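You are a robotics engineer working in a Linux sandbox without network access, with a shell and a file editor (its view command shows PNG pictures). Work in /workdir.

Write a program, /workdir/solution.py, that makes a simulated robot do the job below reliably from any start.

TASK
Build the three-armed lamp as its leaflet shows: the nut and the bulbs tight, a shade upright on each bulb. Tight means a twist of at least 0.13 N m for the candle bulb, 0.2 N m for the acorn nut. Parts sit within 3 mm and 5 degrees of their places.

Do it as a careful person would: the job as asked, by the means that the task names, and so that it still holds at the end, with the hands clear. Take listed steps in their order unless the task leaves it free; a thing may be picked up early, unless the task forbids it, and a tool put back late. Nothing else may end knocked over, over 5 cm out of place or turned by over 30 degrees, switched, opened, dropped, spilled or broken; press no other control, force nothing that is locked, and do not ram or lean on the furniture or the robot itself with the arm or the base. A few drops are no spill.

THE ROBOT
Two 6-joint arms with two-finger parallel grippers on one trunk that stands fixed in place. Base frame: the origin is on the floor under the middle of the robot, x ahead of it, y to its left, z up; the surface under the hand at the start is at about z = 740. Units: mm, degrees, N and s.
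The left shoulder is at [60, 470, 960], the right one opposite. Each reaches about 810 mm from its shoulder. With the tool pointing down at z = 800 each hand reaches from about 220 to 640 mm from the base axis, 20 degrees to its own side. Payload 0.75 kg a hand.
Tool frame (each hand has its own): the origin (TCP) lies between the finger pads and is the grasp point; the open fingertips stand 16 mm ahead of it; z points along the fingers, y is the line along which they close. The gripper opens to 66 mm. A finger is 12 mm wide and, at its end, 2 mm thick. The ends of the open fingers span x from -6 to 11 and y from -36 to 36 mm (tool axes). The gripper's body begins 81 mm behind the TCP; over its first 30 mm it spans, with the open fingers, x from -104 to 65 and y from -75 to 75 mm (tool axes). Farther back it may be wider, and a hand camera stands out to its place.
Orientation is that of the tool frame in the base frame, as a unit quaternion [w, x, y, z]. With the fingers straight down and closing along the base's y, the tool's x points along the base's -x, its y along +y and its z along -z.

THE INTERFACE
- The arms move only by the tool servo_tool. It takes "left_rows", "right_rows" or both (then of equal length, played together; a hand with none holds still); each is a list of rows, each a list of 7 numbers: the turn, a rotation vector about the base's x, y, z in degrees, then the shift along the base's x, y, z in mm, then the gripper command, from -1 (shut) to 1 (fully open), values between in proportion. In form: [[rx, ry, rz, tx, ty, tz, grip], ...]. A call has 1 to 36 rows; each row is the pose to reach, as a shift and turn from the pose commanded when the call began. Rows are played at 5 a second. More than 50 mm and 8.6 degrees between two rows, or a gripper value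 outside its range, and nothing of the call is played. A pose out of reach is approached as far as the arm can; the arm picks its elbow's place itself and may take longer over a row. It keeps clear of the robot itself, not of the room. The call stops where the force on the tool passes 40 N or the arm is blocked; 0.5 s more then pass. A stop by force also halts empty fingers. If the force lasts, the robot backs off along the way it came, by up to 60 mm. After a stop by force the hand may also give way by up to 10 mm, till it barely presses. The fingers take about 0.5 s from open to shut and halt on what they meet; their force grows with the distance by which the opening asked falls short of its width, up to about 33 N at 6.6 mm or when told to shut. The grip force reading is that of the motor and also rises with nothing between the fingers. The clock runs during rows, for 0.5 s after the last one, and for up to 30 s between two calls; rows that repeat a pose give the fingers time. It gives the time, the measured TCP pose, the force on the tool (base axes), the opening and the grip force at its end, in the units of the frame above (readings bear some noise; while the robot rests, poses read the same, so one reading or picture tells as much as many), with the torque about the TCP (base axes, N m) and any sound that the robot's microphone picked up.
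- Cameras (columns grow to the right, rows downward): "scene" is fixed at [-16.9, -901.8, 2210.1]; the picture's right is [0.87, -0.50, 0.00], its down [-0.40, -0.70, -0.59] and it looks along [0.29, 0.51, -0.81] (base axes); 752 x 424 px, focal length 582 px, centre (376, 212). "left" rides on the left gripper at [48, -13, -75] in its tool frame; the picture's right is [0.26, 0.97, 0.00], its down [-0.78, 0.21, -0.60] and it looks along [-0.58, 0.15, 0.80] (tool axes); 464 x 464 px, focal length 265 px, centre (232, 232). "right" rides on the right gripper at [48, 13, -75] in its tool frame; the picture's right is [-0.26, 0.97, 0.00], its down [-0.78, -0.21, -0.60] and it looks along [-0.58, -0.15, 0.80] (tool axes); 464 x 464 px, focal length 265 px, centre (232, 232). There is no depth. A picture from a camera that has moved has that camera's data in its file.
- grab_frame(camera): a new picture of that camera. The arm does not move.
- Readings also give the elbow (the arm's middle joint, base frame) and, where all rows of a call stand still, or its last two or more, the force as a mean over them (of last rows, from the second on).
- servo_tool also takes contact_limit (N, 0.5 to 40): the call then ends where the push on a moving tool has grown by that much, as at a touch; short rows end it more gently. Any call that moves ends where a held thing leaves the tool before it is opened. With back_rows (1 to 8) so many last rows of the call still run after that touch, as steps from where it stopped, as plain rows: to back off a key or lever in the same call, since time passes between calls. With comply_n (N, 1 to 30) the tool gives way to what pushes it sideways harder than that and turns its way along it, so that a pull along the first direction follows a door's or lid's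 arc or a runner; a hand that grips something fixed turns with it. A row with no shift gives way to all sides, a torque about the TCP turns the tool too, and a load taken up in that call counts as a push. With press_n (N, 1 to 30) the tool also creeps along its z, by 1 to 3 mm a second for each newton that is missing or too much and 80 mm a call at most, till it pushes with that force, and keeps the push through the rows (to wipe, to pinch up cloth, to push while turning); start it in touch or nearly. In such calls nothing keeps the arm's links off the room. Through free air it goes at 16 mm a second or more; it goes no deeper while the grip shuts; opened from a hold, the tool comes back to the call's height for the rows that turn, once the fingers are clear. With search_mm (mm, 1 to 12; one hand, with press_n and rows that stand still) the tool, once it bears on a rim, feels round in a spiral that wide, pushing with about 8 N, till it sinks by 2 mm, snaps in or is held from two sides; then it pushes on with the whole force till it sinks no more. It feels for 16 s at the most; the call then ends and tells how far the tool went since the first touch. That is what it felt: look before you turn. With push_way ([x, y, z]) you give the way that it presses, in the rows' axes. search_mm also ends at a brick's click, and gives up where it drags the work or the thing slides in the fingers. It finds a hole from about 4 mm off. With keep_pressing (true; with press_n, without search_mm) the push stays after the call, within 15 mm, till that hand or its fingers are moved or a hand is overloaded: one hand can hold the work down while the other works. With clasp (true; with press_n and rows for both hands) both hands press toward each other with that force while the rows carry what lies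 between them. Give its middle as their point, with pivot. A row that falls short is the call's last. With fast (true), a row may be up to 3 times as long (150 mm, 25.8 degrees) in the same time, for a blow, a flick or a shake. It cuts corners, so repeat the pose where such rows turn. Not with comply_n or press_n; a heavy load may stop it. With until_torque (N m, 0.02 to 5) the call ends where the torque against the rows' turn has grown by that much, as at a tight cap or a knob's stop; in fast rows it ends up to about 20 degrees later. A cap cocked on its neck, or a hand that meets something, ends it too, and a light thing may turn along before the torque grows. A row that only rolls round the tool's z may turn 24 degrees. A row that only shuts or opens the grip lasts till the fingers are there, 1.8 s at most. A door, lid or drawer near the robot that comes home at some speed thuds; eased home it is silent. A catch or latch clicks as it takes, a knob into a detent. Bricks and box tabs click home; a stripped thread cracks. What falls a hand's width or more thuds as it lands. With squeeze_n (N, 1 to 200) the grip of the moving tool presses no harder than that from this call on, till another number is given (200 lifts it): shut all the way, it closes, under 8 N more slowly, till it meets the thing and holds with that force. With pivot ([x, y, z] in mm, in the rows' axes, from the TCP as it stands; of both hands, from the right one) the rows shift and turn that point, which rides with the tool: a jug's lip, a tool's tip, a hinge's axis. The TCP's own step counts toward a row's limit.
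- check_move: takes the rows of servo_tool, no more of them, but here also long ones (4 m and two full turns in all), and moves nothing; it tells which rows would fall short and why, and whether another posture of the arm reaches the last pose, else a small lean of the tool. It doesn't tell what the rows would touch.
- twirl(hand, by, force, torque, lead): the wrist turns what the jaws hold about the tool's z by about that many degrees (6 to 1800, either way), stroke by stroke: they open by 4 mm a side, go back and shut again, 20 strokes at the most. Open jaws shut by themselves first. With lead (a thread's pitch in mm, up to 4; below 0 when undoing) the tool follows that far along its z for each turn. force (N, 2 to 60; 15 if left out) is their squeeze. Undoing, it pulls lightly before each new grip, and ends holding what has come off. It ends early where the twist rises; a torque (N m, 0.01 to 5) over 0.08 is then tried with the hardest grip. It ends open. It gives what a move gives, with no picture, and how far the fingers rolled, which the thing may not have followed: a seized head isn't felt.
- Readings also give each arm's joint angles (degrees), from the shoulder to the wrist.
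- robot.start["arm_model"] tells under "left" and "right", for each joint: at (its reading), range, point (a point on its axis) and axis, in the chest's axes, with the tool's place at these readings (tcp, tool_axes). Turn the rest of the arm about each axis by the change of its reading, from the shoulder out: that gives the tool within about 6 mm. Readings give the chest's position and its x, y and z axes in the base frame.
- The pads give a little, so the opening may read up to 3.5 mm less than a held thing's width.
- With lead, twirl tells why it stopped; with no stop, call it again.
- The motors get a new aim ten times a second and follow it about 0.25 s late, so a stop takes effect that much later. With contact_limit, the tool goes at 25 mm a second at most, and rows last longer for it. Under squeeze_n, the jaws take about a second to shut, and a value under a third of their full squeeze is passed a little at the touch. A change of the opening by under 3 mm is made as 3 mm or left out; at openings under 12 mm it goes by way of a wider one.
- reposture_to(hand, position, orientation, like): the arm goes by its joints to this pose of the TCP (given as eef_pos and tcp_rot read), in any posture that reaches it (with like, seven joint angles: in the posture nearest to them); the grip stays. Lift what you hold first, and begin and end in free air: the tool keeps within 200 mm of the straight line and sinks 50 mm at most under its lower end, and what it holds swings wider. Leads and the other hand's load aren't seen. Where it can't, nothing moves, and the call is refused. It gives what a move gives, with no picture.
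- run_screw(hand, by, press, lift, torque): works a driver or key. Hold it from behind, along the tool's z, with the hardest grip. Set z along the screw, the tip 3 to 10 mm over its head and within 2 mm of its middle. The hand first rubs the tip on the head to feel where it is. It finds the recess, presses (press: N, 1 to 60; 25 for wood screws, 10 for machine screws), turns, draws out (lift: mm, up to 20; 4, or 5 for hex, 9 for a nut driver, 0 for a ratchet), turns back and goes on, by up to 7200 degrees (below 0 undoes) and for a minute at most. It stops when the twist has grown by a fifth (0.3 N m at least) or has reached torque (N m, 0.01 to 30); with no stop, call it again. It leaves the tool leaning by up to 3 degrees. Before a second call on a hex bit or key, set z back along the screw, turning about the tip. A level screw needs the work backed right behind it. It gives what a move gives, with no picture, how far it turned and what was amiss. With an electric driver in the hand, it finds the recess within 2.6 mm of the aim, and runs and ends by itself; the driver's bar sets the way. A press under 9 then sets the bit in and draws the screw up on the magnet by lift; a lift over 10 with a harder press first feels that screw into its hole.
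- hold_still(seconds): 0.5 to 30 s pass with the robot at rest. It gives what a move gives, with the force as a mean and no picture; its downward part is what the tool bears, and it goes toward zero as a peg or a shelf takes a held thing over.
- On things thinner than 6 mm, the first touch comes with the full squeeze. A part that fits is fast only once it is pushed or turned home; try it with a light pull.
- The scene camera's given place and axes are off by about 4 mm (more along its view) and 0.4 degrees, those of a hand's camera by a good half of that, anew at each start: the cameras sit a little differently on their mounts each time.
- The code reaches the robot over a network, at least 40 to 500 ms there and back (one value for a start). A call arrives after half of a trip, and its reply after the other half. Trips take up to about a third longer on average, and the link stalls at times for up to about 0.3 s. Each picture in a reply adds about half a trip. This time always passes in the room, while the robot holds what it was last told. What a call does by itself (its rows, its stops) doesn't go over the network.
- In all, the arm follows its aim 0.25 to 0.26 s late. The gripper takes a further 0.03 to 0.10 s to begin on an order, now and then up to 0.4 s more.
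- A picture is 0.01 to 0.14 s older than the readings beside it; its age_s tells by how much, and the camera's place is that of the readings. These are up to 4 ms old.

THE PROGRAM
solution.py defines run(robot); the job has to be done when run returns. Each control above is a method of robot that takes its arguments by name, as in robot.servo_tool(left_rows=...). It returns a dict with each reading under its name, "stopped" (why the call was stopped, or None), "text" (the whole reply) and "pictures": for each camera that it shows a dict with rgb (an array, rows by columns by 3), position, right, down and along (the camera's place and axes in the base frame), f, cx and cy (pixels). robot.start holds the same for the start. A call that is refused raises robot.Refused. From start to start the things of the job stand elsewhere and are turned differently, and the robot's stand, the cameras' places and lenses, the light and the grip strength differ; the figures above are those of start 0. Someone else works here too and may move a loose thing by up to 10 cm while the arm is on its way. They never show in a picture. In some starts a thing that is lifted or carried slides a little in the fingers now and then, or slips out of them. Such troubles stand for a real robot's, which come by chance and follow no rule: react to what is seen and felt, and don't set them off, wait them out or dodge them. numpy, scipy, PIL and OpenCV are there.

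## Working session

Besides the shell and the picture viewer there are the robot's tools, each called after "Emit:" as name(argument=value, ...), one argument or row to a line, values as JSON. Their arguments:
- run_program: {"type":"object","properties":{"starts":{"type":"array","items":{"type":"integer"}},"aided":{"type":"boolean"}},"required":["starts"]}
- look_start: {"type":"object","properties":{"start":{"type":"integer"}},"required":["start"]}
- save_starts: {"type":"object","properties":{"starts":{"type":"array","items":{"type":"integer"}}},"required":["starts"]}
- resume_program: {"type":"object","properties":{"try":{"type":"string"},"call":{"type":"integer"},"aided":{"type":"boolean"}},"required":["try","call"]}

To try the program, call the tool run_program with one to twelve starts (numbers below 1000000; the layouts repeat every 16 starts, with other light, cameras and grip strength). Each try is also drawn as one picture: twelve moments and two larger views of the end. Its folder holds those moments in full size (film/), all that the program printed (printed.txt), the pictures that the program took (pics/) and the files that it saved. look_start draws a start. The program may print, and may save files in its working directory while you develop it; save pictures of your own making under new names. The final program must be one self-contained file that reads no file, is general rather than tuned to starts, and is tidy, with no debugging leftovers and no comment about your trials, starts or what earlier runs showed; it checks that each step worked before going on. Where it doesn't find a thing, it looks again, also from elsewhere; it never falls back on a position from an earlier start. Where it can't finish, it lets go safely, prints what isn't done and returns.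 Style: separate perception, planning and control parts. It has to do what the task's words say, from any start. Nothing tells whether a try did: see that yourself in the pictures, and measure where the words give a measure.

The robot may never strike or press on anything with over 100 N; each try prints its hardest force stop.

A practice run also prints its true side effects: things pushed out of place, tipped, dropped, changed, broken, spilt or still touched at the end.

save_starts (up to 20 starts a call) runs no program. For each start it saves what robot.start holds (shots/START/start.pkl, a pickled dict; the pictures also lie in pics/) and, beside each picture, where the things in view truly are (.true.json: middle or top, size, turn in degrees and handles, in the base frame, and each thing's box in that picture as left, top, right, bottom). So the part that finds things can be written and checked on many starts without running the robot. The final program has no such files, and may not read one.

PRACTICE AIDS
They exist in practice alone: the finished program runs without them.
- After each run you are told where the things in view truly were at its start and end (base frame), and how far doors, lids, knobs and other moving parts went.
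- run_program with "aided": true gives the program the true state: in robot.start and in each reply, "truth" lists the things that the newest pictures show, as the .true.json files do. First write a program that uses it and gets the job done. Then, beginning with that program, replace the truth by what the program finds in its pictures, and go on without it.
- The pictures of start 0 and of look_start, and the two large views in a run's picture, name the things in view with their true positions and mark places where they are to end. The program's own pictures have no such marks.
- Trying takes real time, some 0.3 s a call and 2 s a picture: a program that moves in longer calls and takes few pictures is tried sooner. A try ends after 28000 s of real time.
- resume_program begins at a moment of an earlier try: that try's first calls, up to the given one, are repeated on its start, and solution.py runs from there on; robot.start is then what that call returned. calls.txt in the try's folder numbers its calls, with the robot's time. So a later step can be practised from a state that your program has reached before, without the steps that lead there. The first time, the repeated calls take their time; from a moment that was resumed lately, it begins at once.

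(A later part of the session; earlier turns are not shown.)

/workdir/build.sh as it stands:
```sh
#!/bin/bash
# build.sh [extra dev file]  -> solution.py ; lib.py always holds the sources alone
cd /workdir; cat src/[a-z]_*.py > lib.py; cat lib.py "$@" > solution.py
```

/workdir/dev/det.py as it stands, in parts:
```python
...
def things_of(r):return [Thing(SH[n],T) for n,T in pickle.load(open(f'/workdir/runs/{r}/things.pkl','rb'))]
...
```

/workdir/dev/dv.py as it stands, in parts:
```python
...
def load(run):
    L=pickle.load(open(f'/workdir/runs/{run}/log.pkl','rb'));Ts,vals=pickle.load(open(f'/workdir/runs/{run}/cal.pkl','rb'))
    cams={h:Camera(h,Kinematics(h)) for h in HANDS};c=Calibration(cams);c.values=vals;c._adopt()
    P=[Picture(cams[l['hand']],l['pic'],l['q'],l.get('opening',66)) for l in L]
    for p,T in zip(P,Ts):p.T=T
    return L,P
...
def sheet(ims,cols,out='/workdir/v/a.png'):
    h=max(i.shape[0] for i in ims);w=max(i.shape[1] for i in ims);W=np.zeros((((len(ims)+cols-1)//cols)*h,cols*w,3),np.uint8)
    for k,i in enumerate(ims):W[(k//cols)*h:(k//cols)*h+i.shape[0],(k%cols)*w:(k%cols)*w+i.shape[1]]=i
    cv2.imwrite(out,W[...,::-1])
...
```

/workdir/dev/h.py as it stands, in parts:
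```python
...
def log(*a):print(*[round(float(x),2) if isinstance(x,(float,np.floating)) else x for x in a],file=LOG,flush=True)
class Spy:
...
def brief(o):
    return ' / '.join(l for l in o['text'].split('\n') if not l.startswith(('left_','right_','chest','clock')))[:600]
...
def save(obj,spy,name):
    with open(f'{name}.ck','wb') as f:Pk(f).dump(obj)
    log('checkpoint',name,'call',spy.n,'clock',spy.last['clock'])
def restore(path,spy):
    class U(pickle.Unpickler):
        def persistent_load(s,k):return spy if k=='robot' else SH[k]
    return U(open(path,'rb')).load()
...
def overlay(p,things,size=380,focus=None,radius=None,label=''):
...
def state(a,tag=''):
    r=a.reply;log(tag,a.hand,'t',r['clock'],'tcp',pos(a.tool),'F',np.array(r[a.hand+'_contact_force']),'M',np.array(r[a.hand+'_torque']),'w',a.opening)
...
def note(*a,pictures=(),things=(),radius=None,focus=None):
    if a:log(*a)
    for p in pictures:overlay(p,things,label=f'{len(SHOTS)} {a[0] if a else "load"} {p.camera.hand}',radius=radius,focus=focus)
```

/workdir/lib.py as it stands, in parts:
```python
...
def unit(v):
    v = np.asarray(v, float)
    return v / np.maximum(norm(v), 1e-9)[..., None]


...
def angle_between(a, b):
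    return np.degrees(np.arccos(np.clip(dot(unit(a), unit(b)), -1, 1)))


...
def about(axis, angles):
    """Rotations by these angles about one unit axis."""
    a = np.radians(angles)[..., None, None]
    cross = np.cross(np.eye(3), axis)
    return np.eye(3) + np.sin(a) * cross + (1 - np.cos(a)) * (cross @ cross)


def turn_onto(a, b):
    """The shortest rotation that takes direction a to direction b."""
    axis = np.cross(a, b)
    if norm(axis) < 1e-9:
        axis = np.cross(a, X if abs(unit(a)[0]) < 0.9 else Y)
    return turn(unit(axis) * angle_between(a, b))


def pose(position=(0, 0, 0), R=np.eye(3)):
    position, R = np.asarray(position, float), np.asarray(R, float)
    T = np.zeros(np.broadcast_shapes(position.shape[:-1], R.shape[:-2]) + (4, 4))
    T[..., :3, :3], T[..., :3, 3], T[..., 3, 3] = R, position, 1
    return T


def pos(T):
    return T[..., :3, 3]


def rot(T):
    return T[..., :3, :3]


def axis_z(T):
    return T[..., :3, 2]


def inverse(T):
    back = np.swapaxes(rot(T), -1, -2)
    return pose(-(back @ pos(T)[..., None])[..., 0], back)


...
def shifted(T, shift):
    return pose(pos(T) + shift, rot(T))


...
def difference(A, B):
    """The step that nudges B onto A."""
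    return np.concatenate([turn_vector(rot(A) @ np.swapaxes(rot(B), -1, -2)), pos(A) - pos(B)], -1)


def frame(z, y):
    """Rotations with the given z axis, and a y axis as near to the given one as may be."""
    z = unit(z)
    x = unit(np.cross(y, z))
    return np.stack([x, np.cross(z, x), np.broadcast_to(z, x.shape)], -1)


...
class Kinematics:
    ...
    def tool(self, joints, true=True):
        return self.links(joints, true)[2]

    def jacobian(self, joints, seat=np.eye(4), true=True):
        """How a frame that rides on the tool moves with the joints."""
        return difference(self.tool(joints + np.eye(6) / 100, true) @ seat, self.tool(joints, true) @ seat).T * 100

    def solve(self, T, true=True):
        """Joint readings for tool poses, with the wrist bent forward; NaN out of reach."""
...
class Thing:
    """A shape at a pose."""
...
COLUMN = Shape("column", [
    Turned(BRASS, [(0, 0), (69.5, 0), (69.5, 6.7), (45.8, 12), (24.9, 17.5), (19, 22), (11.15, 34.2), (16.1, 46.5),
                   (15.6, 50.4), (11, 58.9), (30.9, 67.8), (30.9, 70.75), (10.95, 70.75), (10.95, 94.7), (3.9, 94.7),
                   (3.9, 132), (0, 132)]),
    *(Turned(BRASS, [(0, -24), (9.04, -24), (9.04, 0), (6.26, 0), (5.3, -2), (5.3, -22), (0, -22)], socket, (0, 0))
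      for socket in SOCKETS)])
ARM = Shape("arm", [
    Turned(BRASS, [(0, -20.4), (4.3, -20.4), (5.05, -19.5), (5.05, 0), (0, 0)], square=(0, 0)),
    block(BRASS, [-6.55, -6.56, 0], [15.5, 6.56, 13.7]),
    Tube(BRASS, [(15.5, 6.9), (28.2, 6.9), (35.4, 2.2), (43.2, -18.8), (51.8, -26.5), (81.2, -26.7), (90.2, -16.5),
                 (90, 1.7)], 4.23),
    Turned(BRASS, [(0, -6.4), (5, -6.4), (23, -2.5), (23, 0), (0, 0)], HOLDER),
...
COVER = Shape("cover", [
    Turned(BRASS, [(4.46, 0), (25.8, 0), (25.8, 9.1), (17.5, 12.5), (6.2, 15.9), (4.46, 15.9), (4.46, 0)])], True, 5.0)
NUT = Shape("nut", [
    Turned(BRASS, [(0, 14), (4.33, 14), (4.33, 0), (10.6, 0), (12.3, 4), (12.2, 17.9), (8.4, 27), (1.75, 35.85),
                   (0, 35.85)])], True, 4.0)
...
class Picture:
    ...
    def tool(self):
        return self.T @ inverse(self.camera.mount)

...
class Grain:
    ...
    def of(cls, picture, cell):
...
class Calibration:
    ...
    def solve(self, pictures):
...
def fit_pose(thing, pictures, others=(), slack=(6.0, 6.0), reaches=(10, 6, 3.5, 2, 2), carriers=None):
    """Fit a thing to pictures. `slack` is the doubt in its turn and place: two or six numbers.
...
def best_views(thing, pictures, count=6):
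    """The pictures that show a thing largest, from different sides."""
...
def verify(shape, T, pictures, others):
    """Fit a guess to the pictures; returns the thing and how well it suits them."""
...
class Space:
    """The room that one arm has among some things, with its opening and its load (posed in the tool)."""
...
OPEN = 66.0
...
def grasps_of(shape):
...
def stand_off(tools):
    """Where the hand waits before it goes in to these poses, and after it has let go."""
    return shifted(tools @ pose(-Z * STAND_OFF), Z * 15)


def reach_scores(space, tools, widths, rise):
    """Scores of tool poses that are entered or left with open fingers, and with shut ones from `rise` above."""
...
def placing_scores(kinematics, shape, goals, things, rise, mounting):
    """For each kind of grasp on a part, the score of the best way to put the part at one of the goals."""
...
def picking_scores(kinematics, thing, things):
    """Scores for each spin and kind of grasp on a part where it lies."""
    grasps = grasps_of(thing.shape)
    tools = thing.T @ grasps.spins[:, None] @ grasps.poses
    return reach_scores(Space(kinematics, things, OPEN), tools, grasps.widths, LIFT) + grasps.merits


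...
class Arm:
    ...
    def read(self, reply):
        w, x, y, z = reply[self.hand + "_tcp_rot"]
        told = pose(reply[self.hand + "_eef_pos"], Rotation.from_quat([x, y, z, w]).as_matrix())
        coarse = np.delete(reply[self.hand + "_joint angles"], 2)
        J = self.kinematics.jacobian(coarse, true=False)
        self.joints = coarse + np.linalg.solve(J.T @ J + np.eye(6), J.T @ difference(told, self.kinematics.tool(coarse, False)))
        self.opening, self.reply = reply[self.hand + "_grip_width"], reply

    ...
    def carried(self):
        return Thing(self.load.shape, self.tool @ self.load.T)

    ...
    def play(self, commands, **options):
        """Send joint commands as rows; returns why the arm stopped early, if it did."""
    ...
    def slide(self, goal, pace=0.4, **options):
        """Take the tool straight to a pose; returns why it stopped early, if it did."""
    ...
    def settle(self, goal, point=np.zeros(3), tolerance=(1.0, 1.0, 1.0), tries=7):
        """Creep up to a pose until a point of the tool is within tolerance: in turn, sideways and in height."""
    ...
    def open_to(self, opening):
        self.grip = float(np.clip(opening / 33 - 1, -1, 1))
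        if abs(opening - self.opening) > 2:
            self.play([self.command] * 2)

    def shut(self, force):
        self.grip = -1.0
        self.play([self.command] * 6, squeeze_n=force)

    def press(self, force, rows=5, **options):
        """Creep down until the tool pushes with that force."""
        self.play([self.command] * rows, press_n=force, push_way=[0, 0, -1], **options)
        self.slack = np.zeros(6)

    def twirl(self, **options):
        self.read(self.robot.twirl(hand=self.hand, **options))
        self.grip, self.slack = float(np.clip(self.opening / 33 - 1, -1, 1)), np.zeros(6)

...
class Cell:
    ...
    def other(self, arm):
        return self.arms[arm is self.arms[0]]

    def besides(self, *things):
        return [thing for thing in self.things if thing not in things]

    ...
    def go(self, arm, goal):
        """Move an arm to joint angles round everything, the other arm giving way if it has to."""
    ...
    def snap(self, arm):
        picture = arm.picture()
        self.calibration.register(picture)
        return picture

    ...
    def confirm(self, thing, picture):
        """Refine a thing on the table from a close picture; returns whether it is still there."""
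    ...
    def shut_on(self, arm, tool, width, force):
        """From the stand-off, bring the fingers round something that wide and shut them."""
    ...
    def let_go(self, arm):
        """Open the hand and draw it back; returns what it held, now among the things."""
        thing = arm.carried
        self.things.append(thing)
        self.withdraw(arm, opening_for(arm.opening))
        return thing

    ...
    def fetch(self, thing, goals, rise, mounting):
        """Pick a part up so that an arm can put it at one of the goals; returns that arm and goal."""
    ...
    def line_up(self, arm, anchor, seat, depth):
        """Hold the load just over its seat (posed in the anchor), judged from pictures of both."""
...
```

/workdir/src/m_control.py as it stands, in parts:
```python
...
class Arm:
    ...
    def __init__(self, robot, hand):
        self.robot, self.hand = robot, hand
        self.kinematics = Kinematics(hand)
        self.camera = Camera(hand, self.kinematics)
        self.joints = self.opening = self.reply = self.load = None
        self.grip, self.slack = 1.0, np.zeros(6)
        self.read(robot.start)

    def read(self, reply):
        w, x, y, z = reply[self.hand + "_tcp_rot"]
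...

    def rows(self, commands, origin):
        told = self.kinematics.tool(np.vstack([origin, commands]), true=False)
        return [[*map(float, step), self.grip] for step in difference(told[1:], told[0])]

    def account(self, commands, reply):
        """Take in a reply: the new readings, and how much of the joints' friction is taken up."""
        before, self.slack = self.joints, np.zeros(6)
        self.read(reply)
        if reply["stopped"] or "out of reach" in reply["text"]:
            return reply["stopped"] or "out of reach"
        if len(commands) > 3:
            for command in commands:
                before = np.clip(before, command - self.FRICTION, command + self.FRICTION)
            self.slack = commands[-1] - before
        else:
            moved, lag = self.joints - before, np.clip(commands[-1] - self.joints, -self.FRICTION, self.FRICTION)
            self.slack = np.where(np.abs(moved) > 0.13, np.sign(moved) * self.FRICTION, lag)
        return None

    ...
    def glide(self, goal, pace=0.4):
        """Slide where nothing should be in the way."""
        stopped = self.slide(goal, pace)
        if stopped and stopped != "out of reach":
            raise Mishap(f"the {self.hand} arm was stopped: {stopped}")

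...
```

```bash
cd /workdir; cat > dev/ck.py <<'E'
import os;os.chdir('/tmp')
exec(open('/workdir/lib.py').read()+open('/workdir/dev/h.py').read())
E
cat > /tmp/d1.py <<'E'
exec(open('/workdir/dev/ck.py').read())
c=restore('/workdir/runs/012_start5/a.ck',None)
nut=of(c,NUT)[0];nut.T=pose([450.6,-66,752.3],turn_onto(Z,unit([-.8,-.6,0.0])))@pose(-NUT.middle)
g=grasps_of(NUT);print(len(g.poses),angle_between(axis_z(g.poses),-Z).round())
for a in c.arms:
    s=picking_scores(a.kinematics,nut,c.besides(nut));print(a.hand,s.max(0).round(1))
    s=picking_scores(a.kinematics,nut,[]);print(a.hand,s.max(0).round(1))
    col=of(c,COLUMN)[0];print(placing_scores(a.kinematics,NUT,(col.T@pose(Z*124.3))[None],c.besides(nut),30,True).round(1))
E
python /tmp/d1.py
```

```text
52 [  0.  15.  30.  45.  60.  75.  90. 105. 120. 135. 150. 165. 180.   0.  15.  30.  45.  60.  75.  90. 105. 120. 135. 150. 165. 180.   0.  15.  30.  45.  60.  75.  90.
 105. 120. 135. 150. 165. 180.   0.  15.  30.  45.  60.  75.  90. 105. 120. 135. 150. 165. 180.]
left [-inf -inf -inf -inf -inf -inf -inf -inf -inf -inf -inf -inf -inf -inf -inf -inf -inf -inf -inf -inf -inf -inf -inf -inf -inf -inf -inf -inf -inf -inf -inf -inf -inf
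 -inf -inf -inf -inf -inf -inf -inf -inf -inf -inf -inf -inf -inf -inf -inf -inf -inf -inf -inf]
left [-inf -inf -inf -inf -inf -inf -inf -inf -inf -inf -inf -inf -inf -inf -inf -inf -inf -inf -inf -inf -inf -inf -inf -inf -inf -inf -inf -inf -inf -inf -inf -inf -inf
 -inf -inf -inf -inf -inf -inf -inf -inf -inf -inf -inf -inf -inf -inf -inf -inf -inf -inf -inf]
[-inf -inf -inf -inf -inf -inf -inf -inf -inf -inf -inf -inf -inf -inf -inf -inf -inf -inf -inf -inf -inf -inf -inf -inf -inf -inf -inf -inf -inf -inf -inf -inf -inf
 -inf -inf -inf -inf -inf -inf -inf -inf -inf -inf -inf -inf -inf -inf -inf -inf -inf -inf -inf]
right [-inf -inf -inf -inf -inf -inf -3.1 -inf -inf -inf -inf -inf -inf -inf -inf -inf -inf -inf -inf -inf -inf -inf -inf -inf -inf -inf -inf -inf -inf -inf -inf -inf -inf
 -inf -inf -inf -inf -inf -inf -inf -inf -inf -inf -inf -inf -inf -inf -inf -inf -inf -inf -inf]
right [-inf -inf -inf -inf -inf -3.1 -0.6 -inf -inf -inf -inf -inf -inf -inf -inf -inf -inf -5.5 -3.8 -2.7 -inf -inf -inf -inf -inf -inf -inf -inf -inf -inf -2.   0.8  1.5
 -inf -inf -inf -inf -inf -inf -inf -inf -inf -inf -1.8 -0.5 -0.7 -inf -inf -inf -inf -inf -inf]
[-inf -inf -inf -inf -inf -inf -inf -inf -inf -inf -inf -inf -inf -inf -inf -inf -inf -inf -inf -inf -inf -inf -inf -inf -inf -inf -inf -inf -inf -inf -inf -inf -inf
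 -inf -inf -inf -inf -inf -inf -inf -inf -inf -inf -inf -inf -inf -inf -inf -inf -inf -inf -inf]
```

View /workdir/runs/012_start5/sheet1.jpg

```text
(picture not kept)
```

```bash
cd /workdir; cat > /tmp/d1.py <<'E'
from dev.det import *
L,P=load('006_start5');K=[t for t in things_of('006_start5') if t.shape is not NUT]
R=[verify(NUT,pose([443,-68,752.3],about(Z,az)@about(Y,90))@pose(-NUT.middle),P,K) for az in range(0,360,30)]
for t,q in R:print(t.middle,axis_z(t.T),round(q,2))
t=max(R,key=lambda r:r[1])[0];print(repr(t.T))
sheet([overlay(p,[t],260,others=K) for p in best_views(t,P)],6)
E
python /tmp/d1.py
```

```text
[441.84 -67.33 752.02] [ 0.92 -0.38 -0.02] 0.54
[442.02 -63.7  752.29] [ 0.87  0.49 -0.05] 0.34
[441.52 -67.23 751.54] [ 0.39  0.92 -0.07] 0.2
[440.15 -63.95 751.52] [-0.34  0.94 -0.03] 0.42
[439.55 -63.78 750.01] [-0.54  0.84  0.09] 0.46
[438.65 -64.64 751.76] [-0.78  0.56  0.29] 0.44
[439.66 -66.46 752.95] [-0.99  0.02  0.14] 0.41
[440.81 -66.23 752.28] [-0.99 -0.11  0.09] 0.37
[434.89 -68.75 756.37] [-0.54 -0.82  0.21] 0.4
[441.71 -67.38 754.43] [ 0.29 -0.95  0.09] 0.36
[442.63 -67.82 753.09] [ 0.79 -0.62  0.  ] 0.81
[442.63 -67.78 753.19] [ 0.79 -0.61  0.  ] 0.81
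array([[  0.  ,   0.62,   0.79, 428.51],
       [ -0.  ,   0.79,  -0.62, -56.78],
       [ -1.  ,  -0.  ,   0.  , 753.04],
       [  0.  ,   0.  ,   0.  ,   1.  ]])
```

View /workdir/v/a.png

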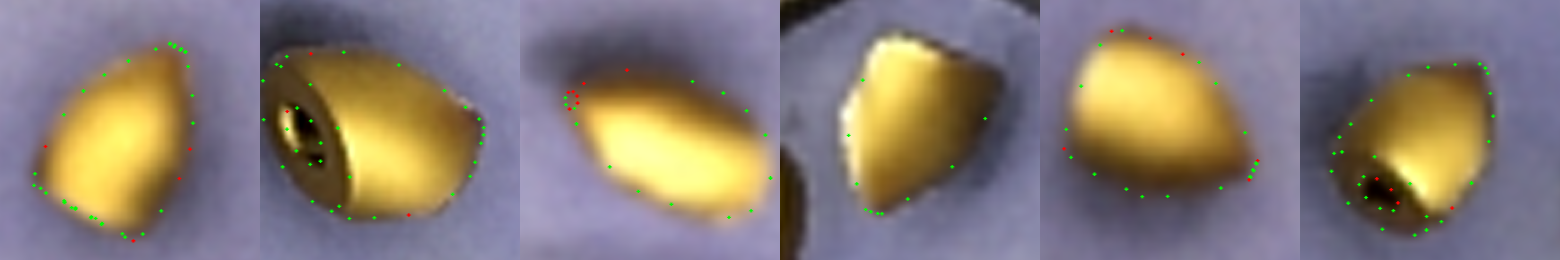

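```bash
cd /workdir; cat > dev/t3.py <<'E'
def insert(c,arm,anchor,seat_local,depth,force=8):
    seat=c.line_up(arm,anchor,seat_local,depth)
    arm.slide(shifted(seat,Z*max(depth-3,0))@inverse(arm.load.T),0.12);log('slid err',difference(arm.carried.T,seat))
    arm.press(force,rows=int(depth/2.5)+5);state(arm,'pressed');log('seat err',difference(arm.carried.T,seat))
    return seat
def check(c,t,arm,T=None):
    ps=[c.snap(arm),c.snap(c.other(arm))];T=t.T if T is None else T
    f=fit_pose(Thing(t.shape,T),ps,c.besides(t),(3,3));note('seated',difference(f.T,T),pos(f.T),f.shares,pictures=ps,things=[Thing(t.shape,f.T)],radius=45);t.T=f.T
def top_grip(c,t,height,width,force,arms=None):
    best=(-np.inf,)
    for a in arms or c.arms:
        tools=pose(pos(t.T)+Z*height,about(Z,np.arange(0,360,15))@frame(-Z,Y));s=reach_scores(Space(a.kinematics,c.besides(t),OPEN),tools,width,0)-np.abs(np.nan_to_num(a.kinematics.solve(tools))[:,5])/60
        if s.max()>best[0]:best=s.max(),a,tools[s.argmax()]
    _,a,T=best;log('top',a.hand,best[0],a.kinematics.solve(T))
    a.open_to(OPEN);c.go(a,a.kinematics.solve(stand_off(T)));p=c.snap(a);c.confirm(t,p)
    T=a.tool@inverse(p.tool)@pose(pos(t.T)+Z*height,rot(T));c.shut_on(a,T,width,force);return a
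@guarded
def run(robot):
    spy=Spy(robot,179);c=restore('/workdir/runs/012_start5/a.ck',spy);col=of(c,COLUMN)[0];of(c,COVER)[0].T=col.T@pose(Z*108.4)
    nut=of(c,NUT)[0];nut.T=pose([442.6,-67.8,753],turn_onto(Z,[.79,-.62,0]))@pose(-NUT.middle)
    S=pose(Z*124.3)
    arm,goal=c.fetch(nut,(col.T@S)[None],30,True);S=inverse(col.T)@goal;save(c,spy,'b')
    insert(c,arm,col,S,7.7,4);save(c,spy,'c');t=c.let_go(arm);check(c,t,arm);save(c,spy,'d')
    a=top_grip(c,t,15,24.5,20);save(c,spy,'e');state(a,'gripped')
    for k in range(3):
        a.twirl(by=720,force=15,lead=1.25,torque=0.27);state(a,'twirled')
        p=c.snap(c.other(a));f=fit_pose(t,[p],c.besides(t)+a.body,(2,3));t.T=f.T;note('nut',pos(f.T)-pos(col.T),axis_z(f.T),f.shares,pictures=[p],things=[t],radius=40);save(c,spy,f'f{k}')
        if a.reply['stopped']:break
E
./build.sh dev/h.py dev/t3.py
```

```text
(no output)
```

Emit:
resume_program(
  try="012_start5",
  call=179,
)

```text
start 5: the program ran to its end; ended at 546 s after 43 calls; force stops 0; side effects: bra cover is still touched; bra nut is still touched; picture: runs/013_start5/film.png
truly, at the start (base frame, mm): lamp column middle [466.0, 77.0, 807.0], turned 178.0 degrees; lamp arm middle [508.0, 343.0, 805.0], turned 70.0 degrees; candle sleeve middle [390.0, -324.0, 764.0], turned 154.0 degrees; small red shade middle [609.0, -153.0, 778.0], turned 13.0 degrees; lamp arm middle [570.0, 320.0, 805.0], turned 70.0 degrees; candle sleeve middle [617.0, 20.0, 764.0], turned 120.0 degrees; small red shade middle [682.0, -345.0, 778.0], turned -16.0 degrees; lamp arm middle [415.0, 491.0, 783.0], turned -160.0 degrees; candle sleeve middle [569.0, -274.0, 764.0], turned -145.0 degrees; small red shade middle [480.0, -250.0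, 778.0], turned -90.0 degrees; column cover middle [443.0, -146.0, 748.0], turned 130.0 degrees; candle bulb middle [363.0, 193.0, 757.0], turned -79.0 degrees; candle bulb middle [316.0, 305.0, 757.0], turned -125.0 degrees; candle bulb middle [627.0, 161.0, 757.0], turned -66.0 degrees; acorn nut middle [446.0, -68.0, 753.0], turned -37.0 degrees; sleeve board middle [370.0, -185.0, 753.0], turned -90.0 degrees
truly, at the end (base frame, mm): lamp column middle [364.0, 26.0, 807.0], turned -176.0 degrees; lamp arm middle [425.0, 67.0, 845.0], turned 34.0 degrees; candle sleeve middle [390.0, -324.0, 764.0], turned 154.0 degrees; small red shade middle [609.0, -153.0, 778.0], turned 13.0 degrees; lamp arm middle [298.0, 58.0, 846.0], turned 154.0 degrees; candle sleeve middle [617.0, 20.0, 764.0], turned 120.0 degrees; small red shade middle [682.0, -345.0, 778.0], turned -16.0 degrees; lamp arm middle [369.0, -48.0, 846.0], turned -86.0 degrees; candle sleeve middle [569.0, -274.0, 764.0], turned -145.0 degrees; small red shade middle [480.0, -250.0, 778.0], turned -90.0 degrees; column cover middle [364.0, 26.0, 857.0], turned 48.0 degrees; candle bulb middle [363.0, 193.0, 757.0], turned -79.0 degrees; candle bulb middle [316.0, 305.0, 757.0], turned -125.0 degrees; candle bulb middle [627.0, 161.0, 757.0], turned -66.0 degrees; acorn nut middle [364.0, 26.0, 889.0], turned 56.0 degrees; sleeve board middle [370.0, -185.0, 753.0], turned -90.0 degrees
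```

```bash
cd /workdir; cut -c1-420 runs/013_start5/log.txt | sed 's/reg \[.*//' | head -50
```

```text
fetch nut [442.6 -67.8 753. ] right 1.22 width 24.5 lean 15.15 tilt 75.0 [np.float64(3.42985016759271), np.float64(2.8875528973699853)]
confirm nut [ 0.23  0.3   1.39 -0.14  0.15  0.28] 0.86 1.0 [-0.09 -0.15  0.15 -0.17 -0.02 -0.6 ]
shut 0.19 [-0.12  0.24  0.06 -0.04  0.61 -0.25] width 24.5 24.8
checkpoint b call 188 clock 335.8
load nut [ 0.1  -3.07 -1.03 -1.18 -0.36  2.11] [0.73 0.78] [83 43] 
anchor [ 0.02  0.17  0.25 -0.33 -0.24 -0.29] [0.71 0.84] [ 19 260]
lined 0.44 [ -0.38  -0.16   0.13   0.2   -0.04 -13.54]
load nut [ 0.24 -0.49 -0.71 -0.16 -0.35  0.15] [0.74 0.66 0.77 0.68] [84 49 84 43] 
anchor [-0.02 -0.13 -0.05  0.27 -0.24 -0.34] [0.54 0.85] [ 84 259]
lined 1.13 [  0.13  -0.19  -0.16   0.88   0.02 -10.79]
slid err [ 0.08 -0.37 -0.13  0.98  0.23  9.01]
   call 203 servo_tool {'press_n': 4, 'push_way': [0, 0, -1]} | None | right joints allow a turn about the tool's z of: [20.0, -320.0]
pressed right t 359.1 tcp [353.44  21.18 889.51] F [-6.4 -9.   5.6] M [-0.19 -0.03  0.  ] w 24.8
seat err [ 0.19 -0.58 -0.25  1.12  0.33  8.96]
checkpoint c call 203 clock 359.1
seated [ 0.77  0.94  0.03 -1.38  0.26 -0.26] [360.09  26.48 873.06] [0.73 0.82]
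checkpoint d call 207 clock 362.3
top left 3.95 [55.92 40.89 60.48 -0.28 77.89 -2.85]
confirm nut [-0.54  0.56  0.04 -0.27  0.09  0.2 ] 0.56 1.0 [ 0.01 -0.17 -0.15  0.68  1.22  0.16]
shut 1.06 [ 0.61  0.05 -0.17 -0.13  1.21 -1.47] width 24.5 24.0
checkpoint e call 218 clock 379.5
gripped left t 379.5 tcp [358.8   26.54 886.65] F [-4.1  6.1  1.4] M [-0.11  0.07  0.  ] w 24.0
   call 219 twirl {'hand': 'left', 'by': 720, 'force': 15, 'lead': 1.25, 'torque': 0.27} | None | fingers rolled: 332.0 / strokes: 5
twirled left t 452.5 tcp [360.52  22.46 880.23] F [ 1.8 -1.5  0. ] M [0.03 0.02 0.01] w 66.0
nut [ -0.92  -0.1  131.62] [0. 0. 1.] [0.87]
checkpoint f0 call 220 clock 452.5
   call 221 twirl {'hand': 'left', 'by': 720, 'force': 15, 'lead': 1.25, 'torque': 0.27} | the arm has no room for the strokes | fingers rolled: 89.0 / strokes: 5 / stopped: the arm has no room for the strokes
twirled left t 546.2 tcp [361.71  22.18 881.12] F [-0.6  4.   1.6] M [-0.23  0.09 -0.05] w 23.6
nut [ -1.12  -0.37 131.23] [-0.01  0.01  1.  ] [0.95]
checkpoint f1 call 222 clock 546.2
```

View /workdir/runs/013_start5/sheet0.jpg

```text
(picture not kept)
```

```bash
cd /workdir; python - <<'E'
import pickle,numpy as np
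C=pickle.load(open('runs/013_start5/calls.pkl','rb'))
for n,k,kw,o in C:
    if n in(218,219,221):print(n,'\n'.join(l for l in o['text'].split('\n') if not l.startswith(('right','chest'))));print([x for x in o if not x.startswith(('left_','right_'))])
E
```

```text
218 clock: 379.5
left_eef_pos: [361.0, 24.9, 887.5]
left_tcp_rot: [0.003, 0.491, 0.871, 0.003]
left_contact_force: [-4.1, 6.1, 1.4]
left_mean force: [-3.25, 6.16, 0.46]
left_torque: [-0.11, 0.07, 0.0]
left_grip_width: 24.0
left_grasp_force: 18.9
left_joint angles: [56.1, 41.3, 0.0, 60.0, -0.4, 78.6, -2.7]
left_elbow: [194.8, 269.1, 1146.0]
left joints allow a turn about the tool's z of: [170.0, -170.0]
['stopped', 'text', 'clock', "left joints allow a turn about the tool's z of", 'chest position', 'chest axes']
219 clock: 452.5
left_eef_pos: [362.7, 20.8, 881.1]
left_tcp_rot: [-0.008, 0.899, -0.438, 0.006]
left_contact_force: [1.8, -1.5, 0.0]
left_mean force: [0.41, 0.14, 0.75]
left_torque: [0.03, 0.02, 0.01]
left_grip_width: 66.0
left_grasp_force: 0.1
left_joint angles: [56.4, 42.7, 0.0, 58.7, -1.1, 78.5, -175.3]
left_elbow: [196.9, 264.1, 1140.0]
fingers rolled: 332.0
strokes: 5
['stopped', 'text', 'clock', 'chest position', 'chest axes', 'fingers rolled', 'strokes']
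221 clock: 546.2
left_eef_pos: [363.9, 20.5, 882.0]
left_tcp_rot: [-0.014, 0.899, -0.437, 0.008]
left_contact_force: [-0.6, 4.0, 1.6]
left_mean force: [-0.91, 3.04, 2.09]
left_torque: [-0.23, 0.09, -0.05]
left_grip_width: 23.6
left_grasp_force: 33.2
left_joint angles: [56.6, 42.9, 0.0, 58.1, -1.8, 78.9, -174.8]
left_elbow: [196.1, 263.1, 1139.0]
fingers rolled: 89.0
strokes: 5
stopped: the arm has no room for the strokes
['stopped', 'text', 'clock', 'chest position', 'chest axes', 'fingers rolled', 'strokes']
```

```bash
cd /workdir; python - <<'E'
s=open('dev/t3.py').read()
open('dev/tl.py','w').write(s[:s.index('@guarded')]+'''
def roll(a,by,step=20,**o):
    n=int(np.ceil(abs(by)/step));d=np.zeros(6);d[5]=by*a.kinematics.signs[5]
    cmds=list(np.linspace(a.command,a.command+d,n+1)[1:]);t0=a.reply['clock'];q=a.joints[5];sl=a.slack.copy()
    st=a.play(cmds+cmds[-1:],**o)
    if not st:a.slack=np.append(sl[:5],0)
    r=a.reply;log('roll',by,'did',(a.joints[5]-q)*a.kinematics.signs[5],'dt',r['clock']-t0,'tcp',pos(a.tool),'F',np.array(r[a.hand+'_contact_force']),'M',np.array(r[a.hand+'_torque']),'w',a.opening,r.get('sound',''));return st
def height(c,t,a,base):
    p=c.snap(c.other(a));f=fit_pose(t,[p],c.besides(t)+a.body,(1,1,1,.3,.3,3));t.T=f.T;note('h',pos(f.T)-base,axis_z(f.T),f.shares,pictures=[p],things=[t],radius=t.shape.radius+10)
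''')
E
cat > dev/t3.py <<'E'
@guarded
def run(robot):
    spy=Spy(robot,218);c=restore('/workdir/runs/013_start5/e.ck',spy);col=of(c,COLUMN)[0];t=of(c,NUT)[0];a=c.arms[0];s=a.kinematics.signs[5]
    height(c,t,a,pos(col.T));st=roll(a,160,until_torque=0.15)
    for k in range(10):
        height(c,t,a,pos(col.T))
        a.open_to(36);roll(a,-160-a.joints[5]*s,23)
        R=turn_onto(axis_z(a.tool),-Z)@rot(a.tool);T=pose(np.append(pos(col.T)[:2],pos(t.T)[2]+22),R);log('miss',a.settle(T,tolerance=(1.5,1.5,1.5),tries=4),difference(a.tool,T))
        a.shut(12);save(c,spy,f'f{k}')
        st=roll(a,160,20,until_torque=0.15) or roll(a,160,20,until_torque=0.15)
        if st:break
    height(c,t,a,pos(col.T));save(c,spy,'g')
E
./build.sh dev/h.py dev/tl.py dev/t3.py
```

```text
(no output)
```

Emit:
resume_program(
  try="013_start5",
  call=218,
)

```text
start 5: the program ran to its end; ended at 495 s after 63 calls; force stops 0; side effects: none; picture: runs/014_start5/film.png
truly, at the start (base frame, mm): lamp column middle [466.0, 77.0, 807.0], turned 178.0 degrees; lamp arm middle [508.0, 343.0, 805.0], turned 70.0 degrees; candle sleeve middle [390.0, -324.0, 764.0], turned 154.0 degrees; small red shade middle [609.0, -153.0, 778.0], turned 13.0 degrees; lamp arm middle [570.0, 320.0, 805.0], turned 70.0 degrees; candle sleeve middle [617.0, 20.0, 764.0], turned 120.0 degrees; small red shade middle [682.0, -345.0, 778.0], turned -16.0 degrees; lamp arm middle [415.0, 491.0, 783.0], turned -160.0 degrees; candle sleeve middle [569.0, -274.0, 764.0], turned -145.0 degrees; small red shade middle [480.0, -250.0, 778.0], turned -90.0 degrees; column cover middle [443.0, -146.0, 748.0], turned 130.0 degrees; candle bulb middle [363.0, 193.0, 757.0], turned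 -79.0 degrees; candle bulb middle [316.0, 305.0, 757.0], turned -125.0 degrees; candle bulb middle [627.0, 161.0, 757.0], turned -66.0 degrees; acorn nut middle [446.0, -68.0, 753.0], turned -37.0 degrees; sleeve board middle [370.0, -185.0, 753.0], turned -90.0 degrees
truly, at the end (base frame, mm): lamp column middle [361.0, 25.0, 807.0], turned -178.0 degrees; lamp arm middle [423.0, 63.0, 846.0], turned 32.0 degrees; candle sleeve middle [390.0, -324.0, 764.0], turned 154.0 degrees; small red shade middle [609.0, -153.0, 778.0], turned 13.0 degrees; lamp arm middle [297.0, 60.0, 847.0], turned 152.0 degrees; candle sleeve middle [617.0, 20.0, 764.0], turned 120.0 degrees; small red shade middle [682.0, -345.0, 778.0], turned -16.0 degrees; lamp arm middle [363.0, -48.0, 846.0], turned -88.0 degrees; candle sleeve middle [569.0, -274.0, 764.0], turned -145.0 degrees; small red shade middle [480.0, -250.0, 778.0], turned -90.0 degrees; column cover middle [361.0, 25.0, 857.0], turned 143.0 degrees; candle bulb middle [363.0, 193.0, 757.0], turned -79.0 degrees; candle bulb middle [316.0, 305.0, 757.0], turned -125.0 degrees; candle bulb middle [627.0, 161.0, 757.0], turned -66.0 degrees; acorn nut middle [361.0, 25.0, 883.0], turned -175.0 degrees; sleeve board middle [370.0, -185.0, 753.0], turned -90.0 degrees
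```

```bash
cd /workdir; cut -c1-300 runs/014_start5/log.txt | sed 's/reg \[.*//' | head -80
```

```text
h [ -0.42  -0.02 133.04] [ 0.02 -0.    1.  ] [0.63]
roll 160 did 159.3 dt 2.6 tcp [361.69  23.8  886.15] F [1.1 0.4 0.8] M [-0.09 -0.05  0.13] w 23.6 
h [ -0.62   0.34 132.16] [ 0.02 -0.01  1.  ] [0.7]
roll -322.33 did -321.22 dt 3.7 tcp [356.7   20.91 881.32] F [ 4.7 -6.8  0.8] M [-0.06 -0.04 -0.07] w 35.6 
miss 0.42 [-0.13  0.11  0.24 -0.19  0.6  -0.15]
checkpoint f0 call 227 clock 392.9
roll 160 did 160.1 dt 2.3 tcp [360.69  24.49 894.14] F [-1.6  2.5  0.4] M [-0.06 -0.08  0.1 ] w 24.8 
roll 160 did 160.32 dt 2.4 tcp [360.69  24.28 895.36] F [-2.   4.6 -0.2] M [ 0.06 -0.12  0.09] w 24.8 
h [ -0.66   0.48 131.14] [ 0.01 -0.    1.  ] [0.76]
roll -321.46 did -320.43 dt 3.5 tcp [357.82  22.53 888.94] F [ 5.5 -6.3 -1. ] M [-0.08  0.01 -0.04] w 36.0 
miss 0.18 [ 0.11 -0.05  0.09 -0.19  0.19  0.08]
checkpoint f1 call 235 clock 406.8
roll 160 did 159.71 dt 4.1 tcp [359.41  25.89 898.24] F [ 2.4 -2.8 -1.7] M [-0.02  0.13  0.04] w 24.8 
roll 160 did 159.83 dt 2.4 tcp [360.02  24.06 900.01] F [-2.9  3.2 -5.7] M [-0.21 -0.14  0.07] w 25.2 
h [ -0.6    0.46 130.26] [-0. -0.  1.] [0.78]
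roll -319.73 did -318.63 dt 3.6 tcp [356.03  23.94 892.1 ] F [  5.9 -10.5   0.5] M [ 0.04  0.   -0.05] w 35.6 
miss 0.55 [ 0.14 -0.05  0.13  0.1   0.82  0.45]
checkpoint f2 call 244 clock 424.3
roll 160 did 159.92 dt 2.4 tcp [360.5   24.27 892.77] F [-0.8  0.4 -0.2] M [-0.05 -0.03  0.11] w 25.6 
roll 160 did 160.53 dt 2.9 tcp [360.51  24.42 893.52] F [-3.7  3.8 -0.1] M [-0.1  -0.01  0.11] w 25.6 
h [ -0.66   0.56 129.07] [-0.  0.  1.] [0.82]
roll -321.18 did -320.21 dt 3.6 tcp [362.98  26.03 884.07] F [ 7.3 -9.5 -0.7] M [ 0.04 -0.01 -0.11] w 35.6 
miss 1.1 [ 0.05 -0.17  0.18  1.3   1.02  0.24]
checkpoint f3 call 252 clock 439.6
roll 160 did 159.98 dt 2.9 tcp [359.71  24.59 898.93] F [-0.7  1.1 -2.9] M [-0.21  0.    0.11] w 24.8 
roll 160 did 160.05 dt 2.4 tcp [360.21  24.07 899.48] F [-2.3  1.9 -3.6] M [-0.18 -0.13  0.1 ] w 24.8 
h [ -0.66   0.55 128.09] [-0.01  0.    1.  ] [0.8]
roll -319.41 did -318.43 dt 3.6 tcp [359.1   25.17 896.03] F [ 3.2 -4.1 -0.4] M [ 0.01 -0.07 -0.04] w 35.6 
miss 0.72 [-0.09  0.16  0.18  0.6   0.3  -1.08]
checkpoint f4 call 260 clock 454.8
roll 160 did 159.9 dt 4.1 tcp [358.98  25.2  893.76] F [ 0.2 -0.5 -5. ] M [-0.07  0.02  0.11] w 24.8 
roll 160 did 160.08 dt 2.3 tcp [360.3   24.06 895.44] F [-3.   3.1 -5.8] M [-0.24 -0.08  0.08] w 24.8 
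h [ -0.71   0.56 127.09] [-0.01  0.    1.  ] [0.81]
roll -320.73 did -320.03 dt 3.6 tcp [358.81  26.53 899.18] F [-5.5  8.  -1.4] M [-0.06 -0.03 -0.05] w 35.6 
miss 0.88 [-0.07  0.17 -0.38 -0.7  -0.48  1.33]
checkpoint f5 call 270 clock 472.7
roll 160 did 159.82 dt 2.8 tcp [359.4   24.88 894.29] F [-4.6  6.6 -8.6] M [-0.12 -0.07  0.1 ] w 25.2 
roll 160 did 160.5 dt 2.9 tcp [360.32  23.83 896.9 ] F [-4.2  6.4 -5.9] M [-0.08 -0.01  0.08] w 25.2 
h [ -0.72   0.49 126.23] [-0.01 -0.    1.  ] [0.65]
roll -321.07 did -320.13 dt 3.6 tcp [358.93  20.02 893.64] F [ 7.6 -9.4 -0.7] M [ 0.04  0.09 -0.07] w 36.4 
miss 0.56 [ 0.09 -0.42  0.1  -0.5   0.13 -0.84]
checkpoint f6 call 278 clock 487.7
roll 160 did 159.69 dt 4.4 tcp [357.21  24.22 893.04] F [-2.7  2.7 -6.5] M [-0.2  -0.06  0.13] w 24.8 
   call 280 servo_tool {'until_torque': 0.15} | stopped in row 6 (left hand): the held thing left the tool; the commanded pose is now the measured one | left joints allow a turn about the tool's z of: [70.0, -270.0] / stopped in row 6 (left hand): the held thing left the tool; the commanded pose is 
roll 160 did 101.27 dt 2.3 tcp [370.68  33.53 896.66] F [ 2.  -1.9  0.4] M [ 0.    0.04 -0.03] w 0.0 
h [ -0.83   0.58 126.13] [-0.01 -0.01  1.  ] [0.61]
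checkpoint g call 281 clock 494.4
```

```bash
cd /workdir; python - <<'E'
import re
s=open('src/m_control.py').read()
s=s.replace('''        self.grip, self.slack = 1.0, np.zeros(6)
        self.read(robot.start)
''','''        self.grip, self.slack = 1.0, np.zeros(6)
        self.read(robot.start)
        self.aim = rot(self.kinematics.tool(self.joints, true=False))
''')
s=s.replace('''    def rows(self, commands, origin):
        told = self.kinematics.tool(np.vstack([origin, commands]), true=False)
        return [[*map(float, step), self.grip] for step in difference(told[1:], told[0])]
''','''    def rows(self, commands, origin):
        """Rows for joint commands. They count from the orientation that the robot was last told, its `aim`."""
        start = self.kinematics.tool(origin, true=False)
        J = self.kinematics.jacobian(origin, true=False)
        sag = np.linalg.solve(J.T @ J + 1e-3 * np.eye(6), J.T @ difference(pose(pos(start), self.aim), start))
        told = self.kinematics.tool(np.vstack([origin, commands]) + sag, true=False)
        self.aim = rot(told[-1]) @ rot(told[0]).T @ self.aim
        return [[*map(float, step), self.grip] for step in difference(told[1:], told[0])]
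''')
s=s.replace('''        if reply["stopped"] or "out of reach" in reply["text"]:
            return''','''        if reply["stopped"] or "out of reach" in reply["text"]:
            self.aim = rot(self.kinematics.tool(self.joints, true=False))
            return''')
open('src/m_control.py','w').write(s)
E
cat > dev/t3.py <<'E'
@guarded
def run(robot):
    spy=Spy(robot,281);c=restore('/workdir/runs/014_start5/g.ck',spy);col=of(c,COLUMN)[0];t=of(c,NUT)[0];a=c.arms[0];s=a.kinematics.signs[5]
    for x in c.arms:x.aim=rot(x.kinematics.tool(x.joints,False))
    a.glide(shifted(a.tool,Z*25));a.open_to(50)
    shift=np.array([-3.,-1,0])
    for x in c.things:
        if x.shape in(COLUMN,ARM,COVER,NUT):x.T=shifted(x.T,shift)
    p=c.snap(c.other(a));q=c.snap(a);f=fit_pose(t,[p,q],c.besides(t),(1,3));t.T=f.T;note('nut',pos(t.T),f.shares,pictures=[p,q],things=[t])
    for by in (-200,160,-160,):roll(a,by,23)
    R=turn_onto(axis_z(a.tool),-Z)@rot(a.tool);T=pose(pos(t.T)+Z*18,R);a.glide(T);log('miss',a.settle(T,tolerance=(1.,1.,1.)),difference(a.tool,T))
    a.shut(200);state(a,'shut');save(c,spy,'a');log(a.reply['left_grasp_force'])
    for k in range(14):
        if roll(a,[1,1,1,1,2,2,2,4,4,4,10,10,20,20][k],1 if k<7 else 2):break
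        log(a.reply['left_mean force'] if 'left_mean force' in a.reply else '',brief(a.reply)[60:])
    height(c,t,a,pos(col.T));save(c,spy,'g')
E
./build.sh dev/h.py dev/tl.py dev/t3.py
```

```text
(no output)
```

Emit:
resume_program(
  try="014_start5",
  call=281,
)

```text
start 5: the program ran to its end; ended at 532 s after 27 calls; force stops 0; side effects: bra nut is still touched; picture: runs/015_start5/film.png
truly, at the start (base frame, mm): lamp column middle [466.0, 77.0, 807.0], turned 178.0 degrees; lamp arm middle [508.0, 343.0, 805.0], turned 70.0 degrees; candle sleeve middle [390.0, -324.0, 764.0], turned 154.0 degrees; small red shade middle [609.0, -153.0, 778.0], turned 13.0 degrees; lamp arm middle [570.0, 320.0, 805.0], turned 70.0 degrees; candle sleeve middle [617.0, 20.0, 764.0], turned 120.0 degrees; small red shade middle [682.0, -345.0, 778.0], turned -16.0 degrees; lamp arm middle [415.0, 491.0, 783.0], turned -160.0 degrees; candle sleeve middle [569.0, -274.0, 764.0], turned -145.0 degrees; small red shade middle [480.0, -250.0, 778.0], turned -90.0 degrees; column cover middle [443.0, -146.0, 748.0], turned 130.0 degrees; candle bulb middle [363.0, 193.0, 757.0], turned -79.0 degrees; candle bulb middle [316.0, 305.0, 757.0], turned -125.0 degrees; candle bulb middle [627.0, 161.0, 757.0], turned -66.0 degrees; acorn nut middle [446.0, -68.0, 753.0], turned -37.0 degrees; sleeve board middle [370.0, -185.0, 753.0], turned -90.0 degrees
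truly, at the end (base frame, mm): lamp column middle [347.0, 24.0, 807.0], turned 170.0 degrees; lamp arm middle [416.0, 49.0, 847.0], turned 20.0 degrees; small red shade middle [609.0, -153.0, 778.0], turned 13.0 degrees; lamp arm middle [291.0, 72.0, 847.0], turned 140.0 degrees; candle sleeve middle [617.0, 20.0, 764.0], turned 120.0 degrees; small red shade middle [682.0, -345.0, 778.0], turned -16.0 degrees; lamp arm middle [334.0, -48.0, 847.0], turned -100.0 degrees; candle sleeve middle [569.0, -274.0, 764.0], turned -145.0 degrees; small red shade middle [480.0, -250.0, 778.0], turned -90.0 degrees; column cover middle [347.0, 25.0, 857.0], turned 130.0 degrees; candle bulb middle [363.0, 193.0, 757.0], turned -79.0 degrees; candle bulb middle [316.0, 305.0, 757.0], turned -125.0 degrees; candle bulb middle [627.0, 161.0, 757.0], turned -66.0 degrees; acorn nut middle [347.0, 24.0, 883.0], turned 161.0 degrees; sleeve board middle [370.0, -185.0, 753.0], turned -90.0 degrees; bulb rack middle [385.0, 340.0, 751.0], turned -90.0 degrees
```

```bash
cd /workdir; cut -c1-300 runs/015_start5/log.txt | sed 's/reg \[.*//' | grep -v '^ *$' | head -80
```

```text
nut [358.53  26.66 865.37] [0.61 0.68]
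roll -200 did -199.53 dt 3.0 tcp [369.44  29.66 931.93] F [ 2.9 -1.6  0.7] M [ 0.05  0.   -0.06] w 50.4 
roll 160 did 158.63 dt 2.2 tcp [372.81  31.39 921.64] F [ 7.  -8.7  0.2] M [ 0.03 -0.01  0.06] w 50.4 
roll -160 did -158.77 dt 2.2 tcp [370.05  28.66 931.04] F [-0.5  0.2 -0.7] M [ 0.02 -0.03 -0.08] w 50.4 
miss 0.35 [ 0.17  0.06  0.07  0.07 -0.11 -0.35]
shut left t 511.3 tcp [359.2   25.84 882.82] F [ 0.8 -2.8  0.1] M [0.08 0.07 0.04] w 24.8
checkpoint a call 293 clock 511.3
33.0
roll 1 did 0.41 dt 1.0 tcp [359.3   25.84 882.82] F [ 1.1 -2.2  0.1] M [0.03 0.   0.16] w 24.8 
 0]
roll 1 did 1.15 dt 1.0 tcp [359.39  25.86 882.72] F [ 3.8 -7.1  0.1] M [0.07 0.06 0.18] w 24.8 
 0]
roll 1 did 0.84 dt 1.0 tcp [359.48  25.95 882.62] F [ 4.2 -7.2  0.5] M [0.11 0.09 0.15] w 24.8 
 0]
roll 1 did 1.06 dt 1.0 tcp [359.59  25.96 882.62] F [ 3.6 -7.1  0.7] M [0.09 0.09 0.14] w 24.8 
 0]
roll 2 did 2.19 dt 1.2 tcp [359.7   26.15 882.92] F [ 0.3 -1.1  0.2] M [-0.04 -0.05  0.1 ] w 24.8 
 0]
roll 2 did 1.69 dt 1.2 tcp [360.01  26.35 883.02] F [-0.5 -2.   0.1] M [0.   0.07 0.07] w 24.4 
 0]
roll 2 did 2.15 dt 1.2 tcp [360.3   26.45 882.91] F [-2.8  2.9 -1.1] M [-0.05 -0.04  0.06] w 24.0 
 0]
roll 4 did 4.19 dt 1.2 tcp [361.3   26.66 883.01] F [-0.8  1.1 -1.7] M [0.05 0.07 0.02] w 24.0 
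 0]
roll 4 did 3.21 dt 1.2 tcp [361.89  26.75 882.8 ] F [ 2.  -4.6 -0.5] M [0.08 0.04 0.31] w 23.6 
 0]
roll 4 did 4.05 dt 1.2 tcp [362.1   26.44 882.8 ] F [-0.8 -0.3  0.3] M [0.05 0.03 0.33] w 23.6 
 0]
roll 10 did 9.64 dt 1.8 tcp [363.09  25.64 882.88] F [ 3.1 -4.5 -0.8] M [ 0.13 -0.01  0.39] w 24.0 
 .0]
roll 10 did 9.76 dt 1.8 tcp [362.6   24.96 882.98] F [ 0.9 -3.3  0.4] M [-0.07 -0.07  0.35] w 24.4 
 .0]
roll 20 did 20.3 dt 2.8 tcp [361.53  20.27 883.23] F [  7.3 -14.3  -0.3] M [-0.04 -0.04  0.24] w 23.6 
 .0]
roll 20 did 19.45 dt 2.8 tcp [354.35  15.32 883.2 ] F [  2.9 -12.6  -0.5] M [-0.16 -0.11  0.35] w 22.4 
 .0]
h [  1.11   1.46 125.12] [-0.02 -0.02  1.  ] [0.3]
checkpoint g call 308 clock 531.7
```

```bash
cd /workdir; python - <<'E'
import pickle,numpy as np
np.set_printoptions(precision=2,suppress=True,linewidth=170)
for r,a,b in(('015',282,293),('014',219,236)):
  C=pickle.load(open(f'runs/{r}_start5/calls.pkl','rb'))
  for n,k,kw,o in C:
    if a<=n<=b and k=='servo_tool':print(n,o['clock'],np.array(kw['left_rows'][-1]),len(kw['left_rows']),np.delete(o['left_joint angles'],2),o['left_eef_pos'])
E
```

```text
282 496.1 [-0.74 -0.55  0.18  0.94 -1.27 32.61 -1.  ] 5 [  54.4   43.5   49.8    0.    89.8 -100.6] [373.2, 32.0, 920.2]
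283 497.3 [0.   0.   0.   0.   0.   0.   0.52] 2 [  54.4   43.4   49.8    0.    89.4 -100.5] [373.9, 31.1, 920.6]
286 500.3 [  -2.8     3.75 -159.93    0.      0.      0.      0.52] 10 [54.7 45.4 44.   0.3 94.9 99. ] [371.6, 28.2, 932.6]
287 502.5 [  -2.85    3.77 -159.93    0.      0.      0.      0.52] 8 [ 54.7  43.9  48.6  -0.9  90.2 -59.6] [375.0, 29.9, 922.4]
288 504.7 [  2.88  -3.74 159.93   0.     0.     0.     0.52] 8 [54.6 46.  43.1  0.5 95.4 99.1] [372.2, 27.2, 931.7]
289 506.9 [ -3.11  -3.17  -0.36 -16.58   1.32 -50.95   0.52] 8 [ 55.6  40.3  63.5  -0.4  76.5 100.5] [360.9, 33.8, 878.9]
290 507.7 [-0.6  -0.05 -0.37  0.31 -9.79 -0.17  0.52] 1 [ 56.3  40.8  62.1  -0.2  76.9 100.6] [357.3, 26.2, 881.3]
291 508.5 [-0.39 -0.33  0.55  6.64  1.14  2.72  0.52] 1 [ 56.3  41.   61.2  -0.2  77.2 100.6] [359.0, 23.9, 883.9]
292 509.3 [-0.44 -0.31 -0.08  0.67  2.3   5.48  0.52] 1 [ 56.1  41.1  61.1  -0.3  77.2 100.6] [360.8, 24.9, 883.9]
293 511.3 [ 0.  0.  0.  0.  0.  0. -1.] 6 [ 56.   41.1  61.1  -0.1  77.  100.6] [361.4, 24.2, 883.7]
220 382.1 [   0.95    1.29 -159.99    0.      0.      0.     -1.  ] 9 [  55.9   44.6   54.1   -0.1   83.7 -162. ] [363.9, 22.2, 886.9]
222 383.6 [0.   0.   0.   0.   0.   0.   0.09] 2 [  56.    44.6   54.    -0.1   84.5 -162.3] [361.8, 24.1, 886.8]
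223 387.3 [ -1.21   2.01 -37.6    0.     0.     0.     0.09] 16 [ 56.1  46.1  52.3   0.8  85.4 158.9] [358.9, 19.3, 882.0]
224 388.2 [-3.22 -3.41  0.18  5.94  7.46 17.17  0.09] 1 [ 55.7  41.1  59.   -0.2  80.1 158.9] [363.1, 27.3, 894.7]
225 389.0 [-0.7  -0.52 -0.79 -3.92 -4.79  0.32  0.09] 1 [ 55.7  40.6  59.9  -0.4  78.8 158.9] [364.4, 26.5, 895.1]
226 389.9 [ 0.14  0.47 -0.29 -1.35 -3.31 -5.26  0.09] 1 [ 55.8  40.5  60.   -0.1  78.7 158.9] [362.4, 25.2, 894.9]
227 392.9 [ 0.  0.  0.  0.  0.  0. -1.] 6 [ 55.9  40.5  59.9  -0.1  78.5 158.9] [362.1, 23.7, 894.9]
228 395.2 [   1.47   -2.42 -159.97    0.      0.      0.     -1.  ] 9 [55.6 43.5 54.6  0.7 83.9 -1.1] [362.9, 22.9, 894.9]
229 397.6 [  -4.98    3.22 -159.89    0.      0.      0.     -1.  ] 9 [  55.4   46.2   49.5    1.3   89.  -161.5] [362.9, 22.7, 896.0]
231 399.1 [0.   0.   0.   0.   0.   0.   0.09] 2 [  55.4   46.2   49.4    1.4   89.4 -161.5] [361.9, 23.6, 896.3]
232 402.6 [ -2.78   2.36 -38.37   0.     0.     0.     0.09] 15 [ 55.3  47.7  48.    2.7  90.1 158.9] [360.0, 21.0, 889.5]
233 403.4 [-3.63 -5.9   0.13  2.18  4.24  9.08  0.09] 1 [ 55.4  41.   58.1   0.2  80.6 159.3] [365.5, 26.0, 899.9]
234 404.2 [-0.13 -0.57 -0.14 -2.61 -1.26 -5.29  0.09] 1 [ 56.   40.7  59.7  -0.4  78.8 159.9] [362.4, 24.8, 894.1]
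235 406.8 [ 0.  0.  0.  0.  0.  0. -1.] 6 [ 56.   40.4  60.4  -0.5  78.3 160. ] [361.7, 25.2, 894.2]
236 410.9 [   3.12   -1.64 -159.96    0.      0.      0.     -1.  ] 9 [55.9 43.  54.7  0.1 84.4  0.3] [361.6, 24.3, 899.0]
```

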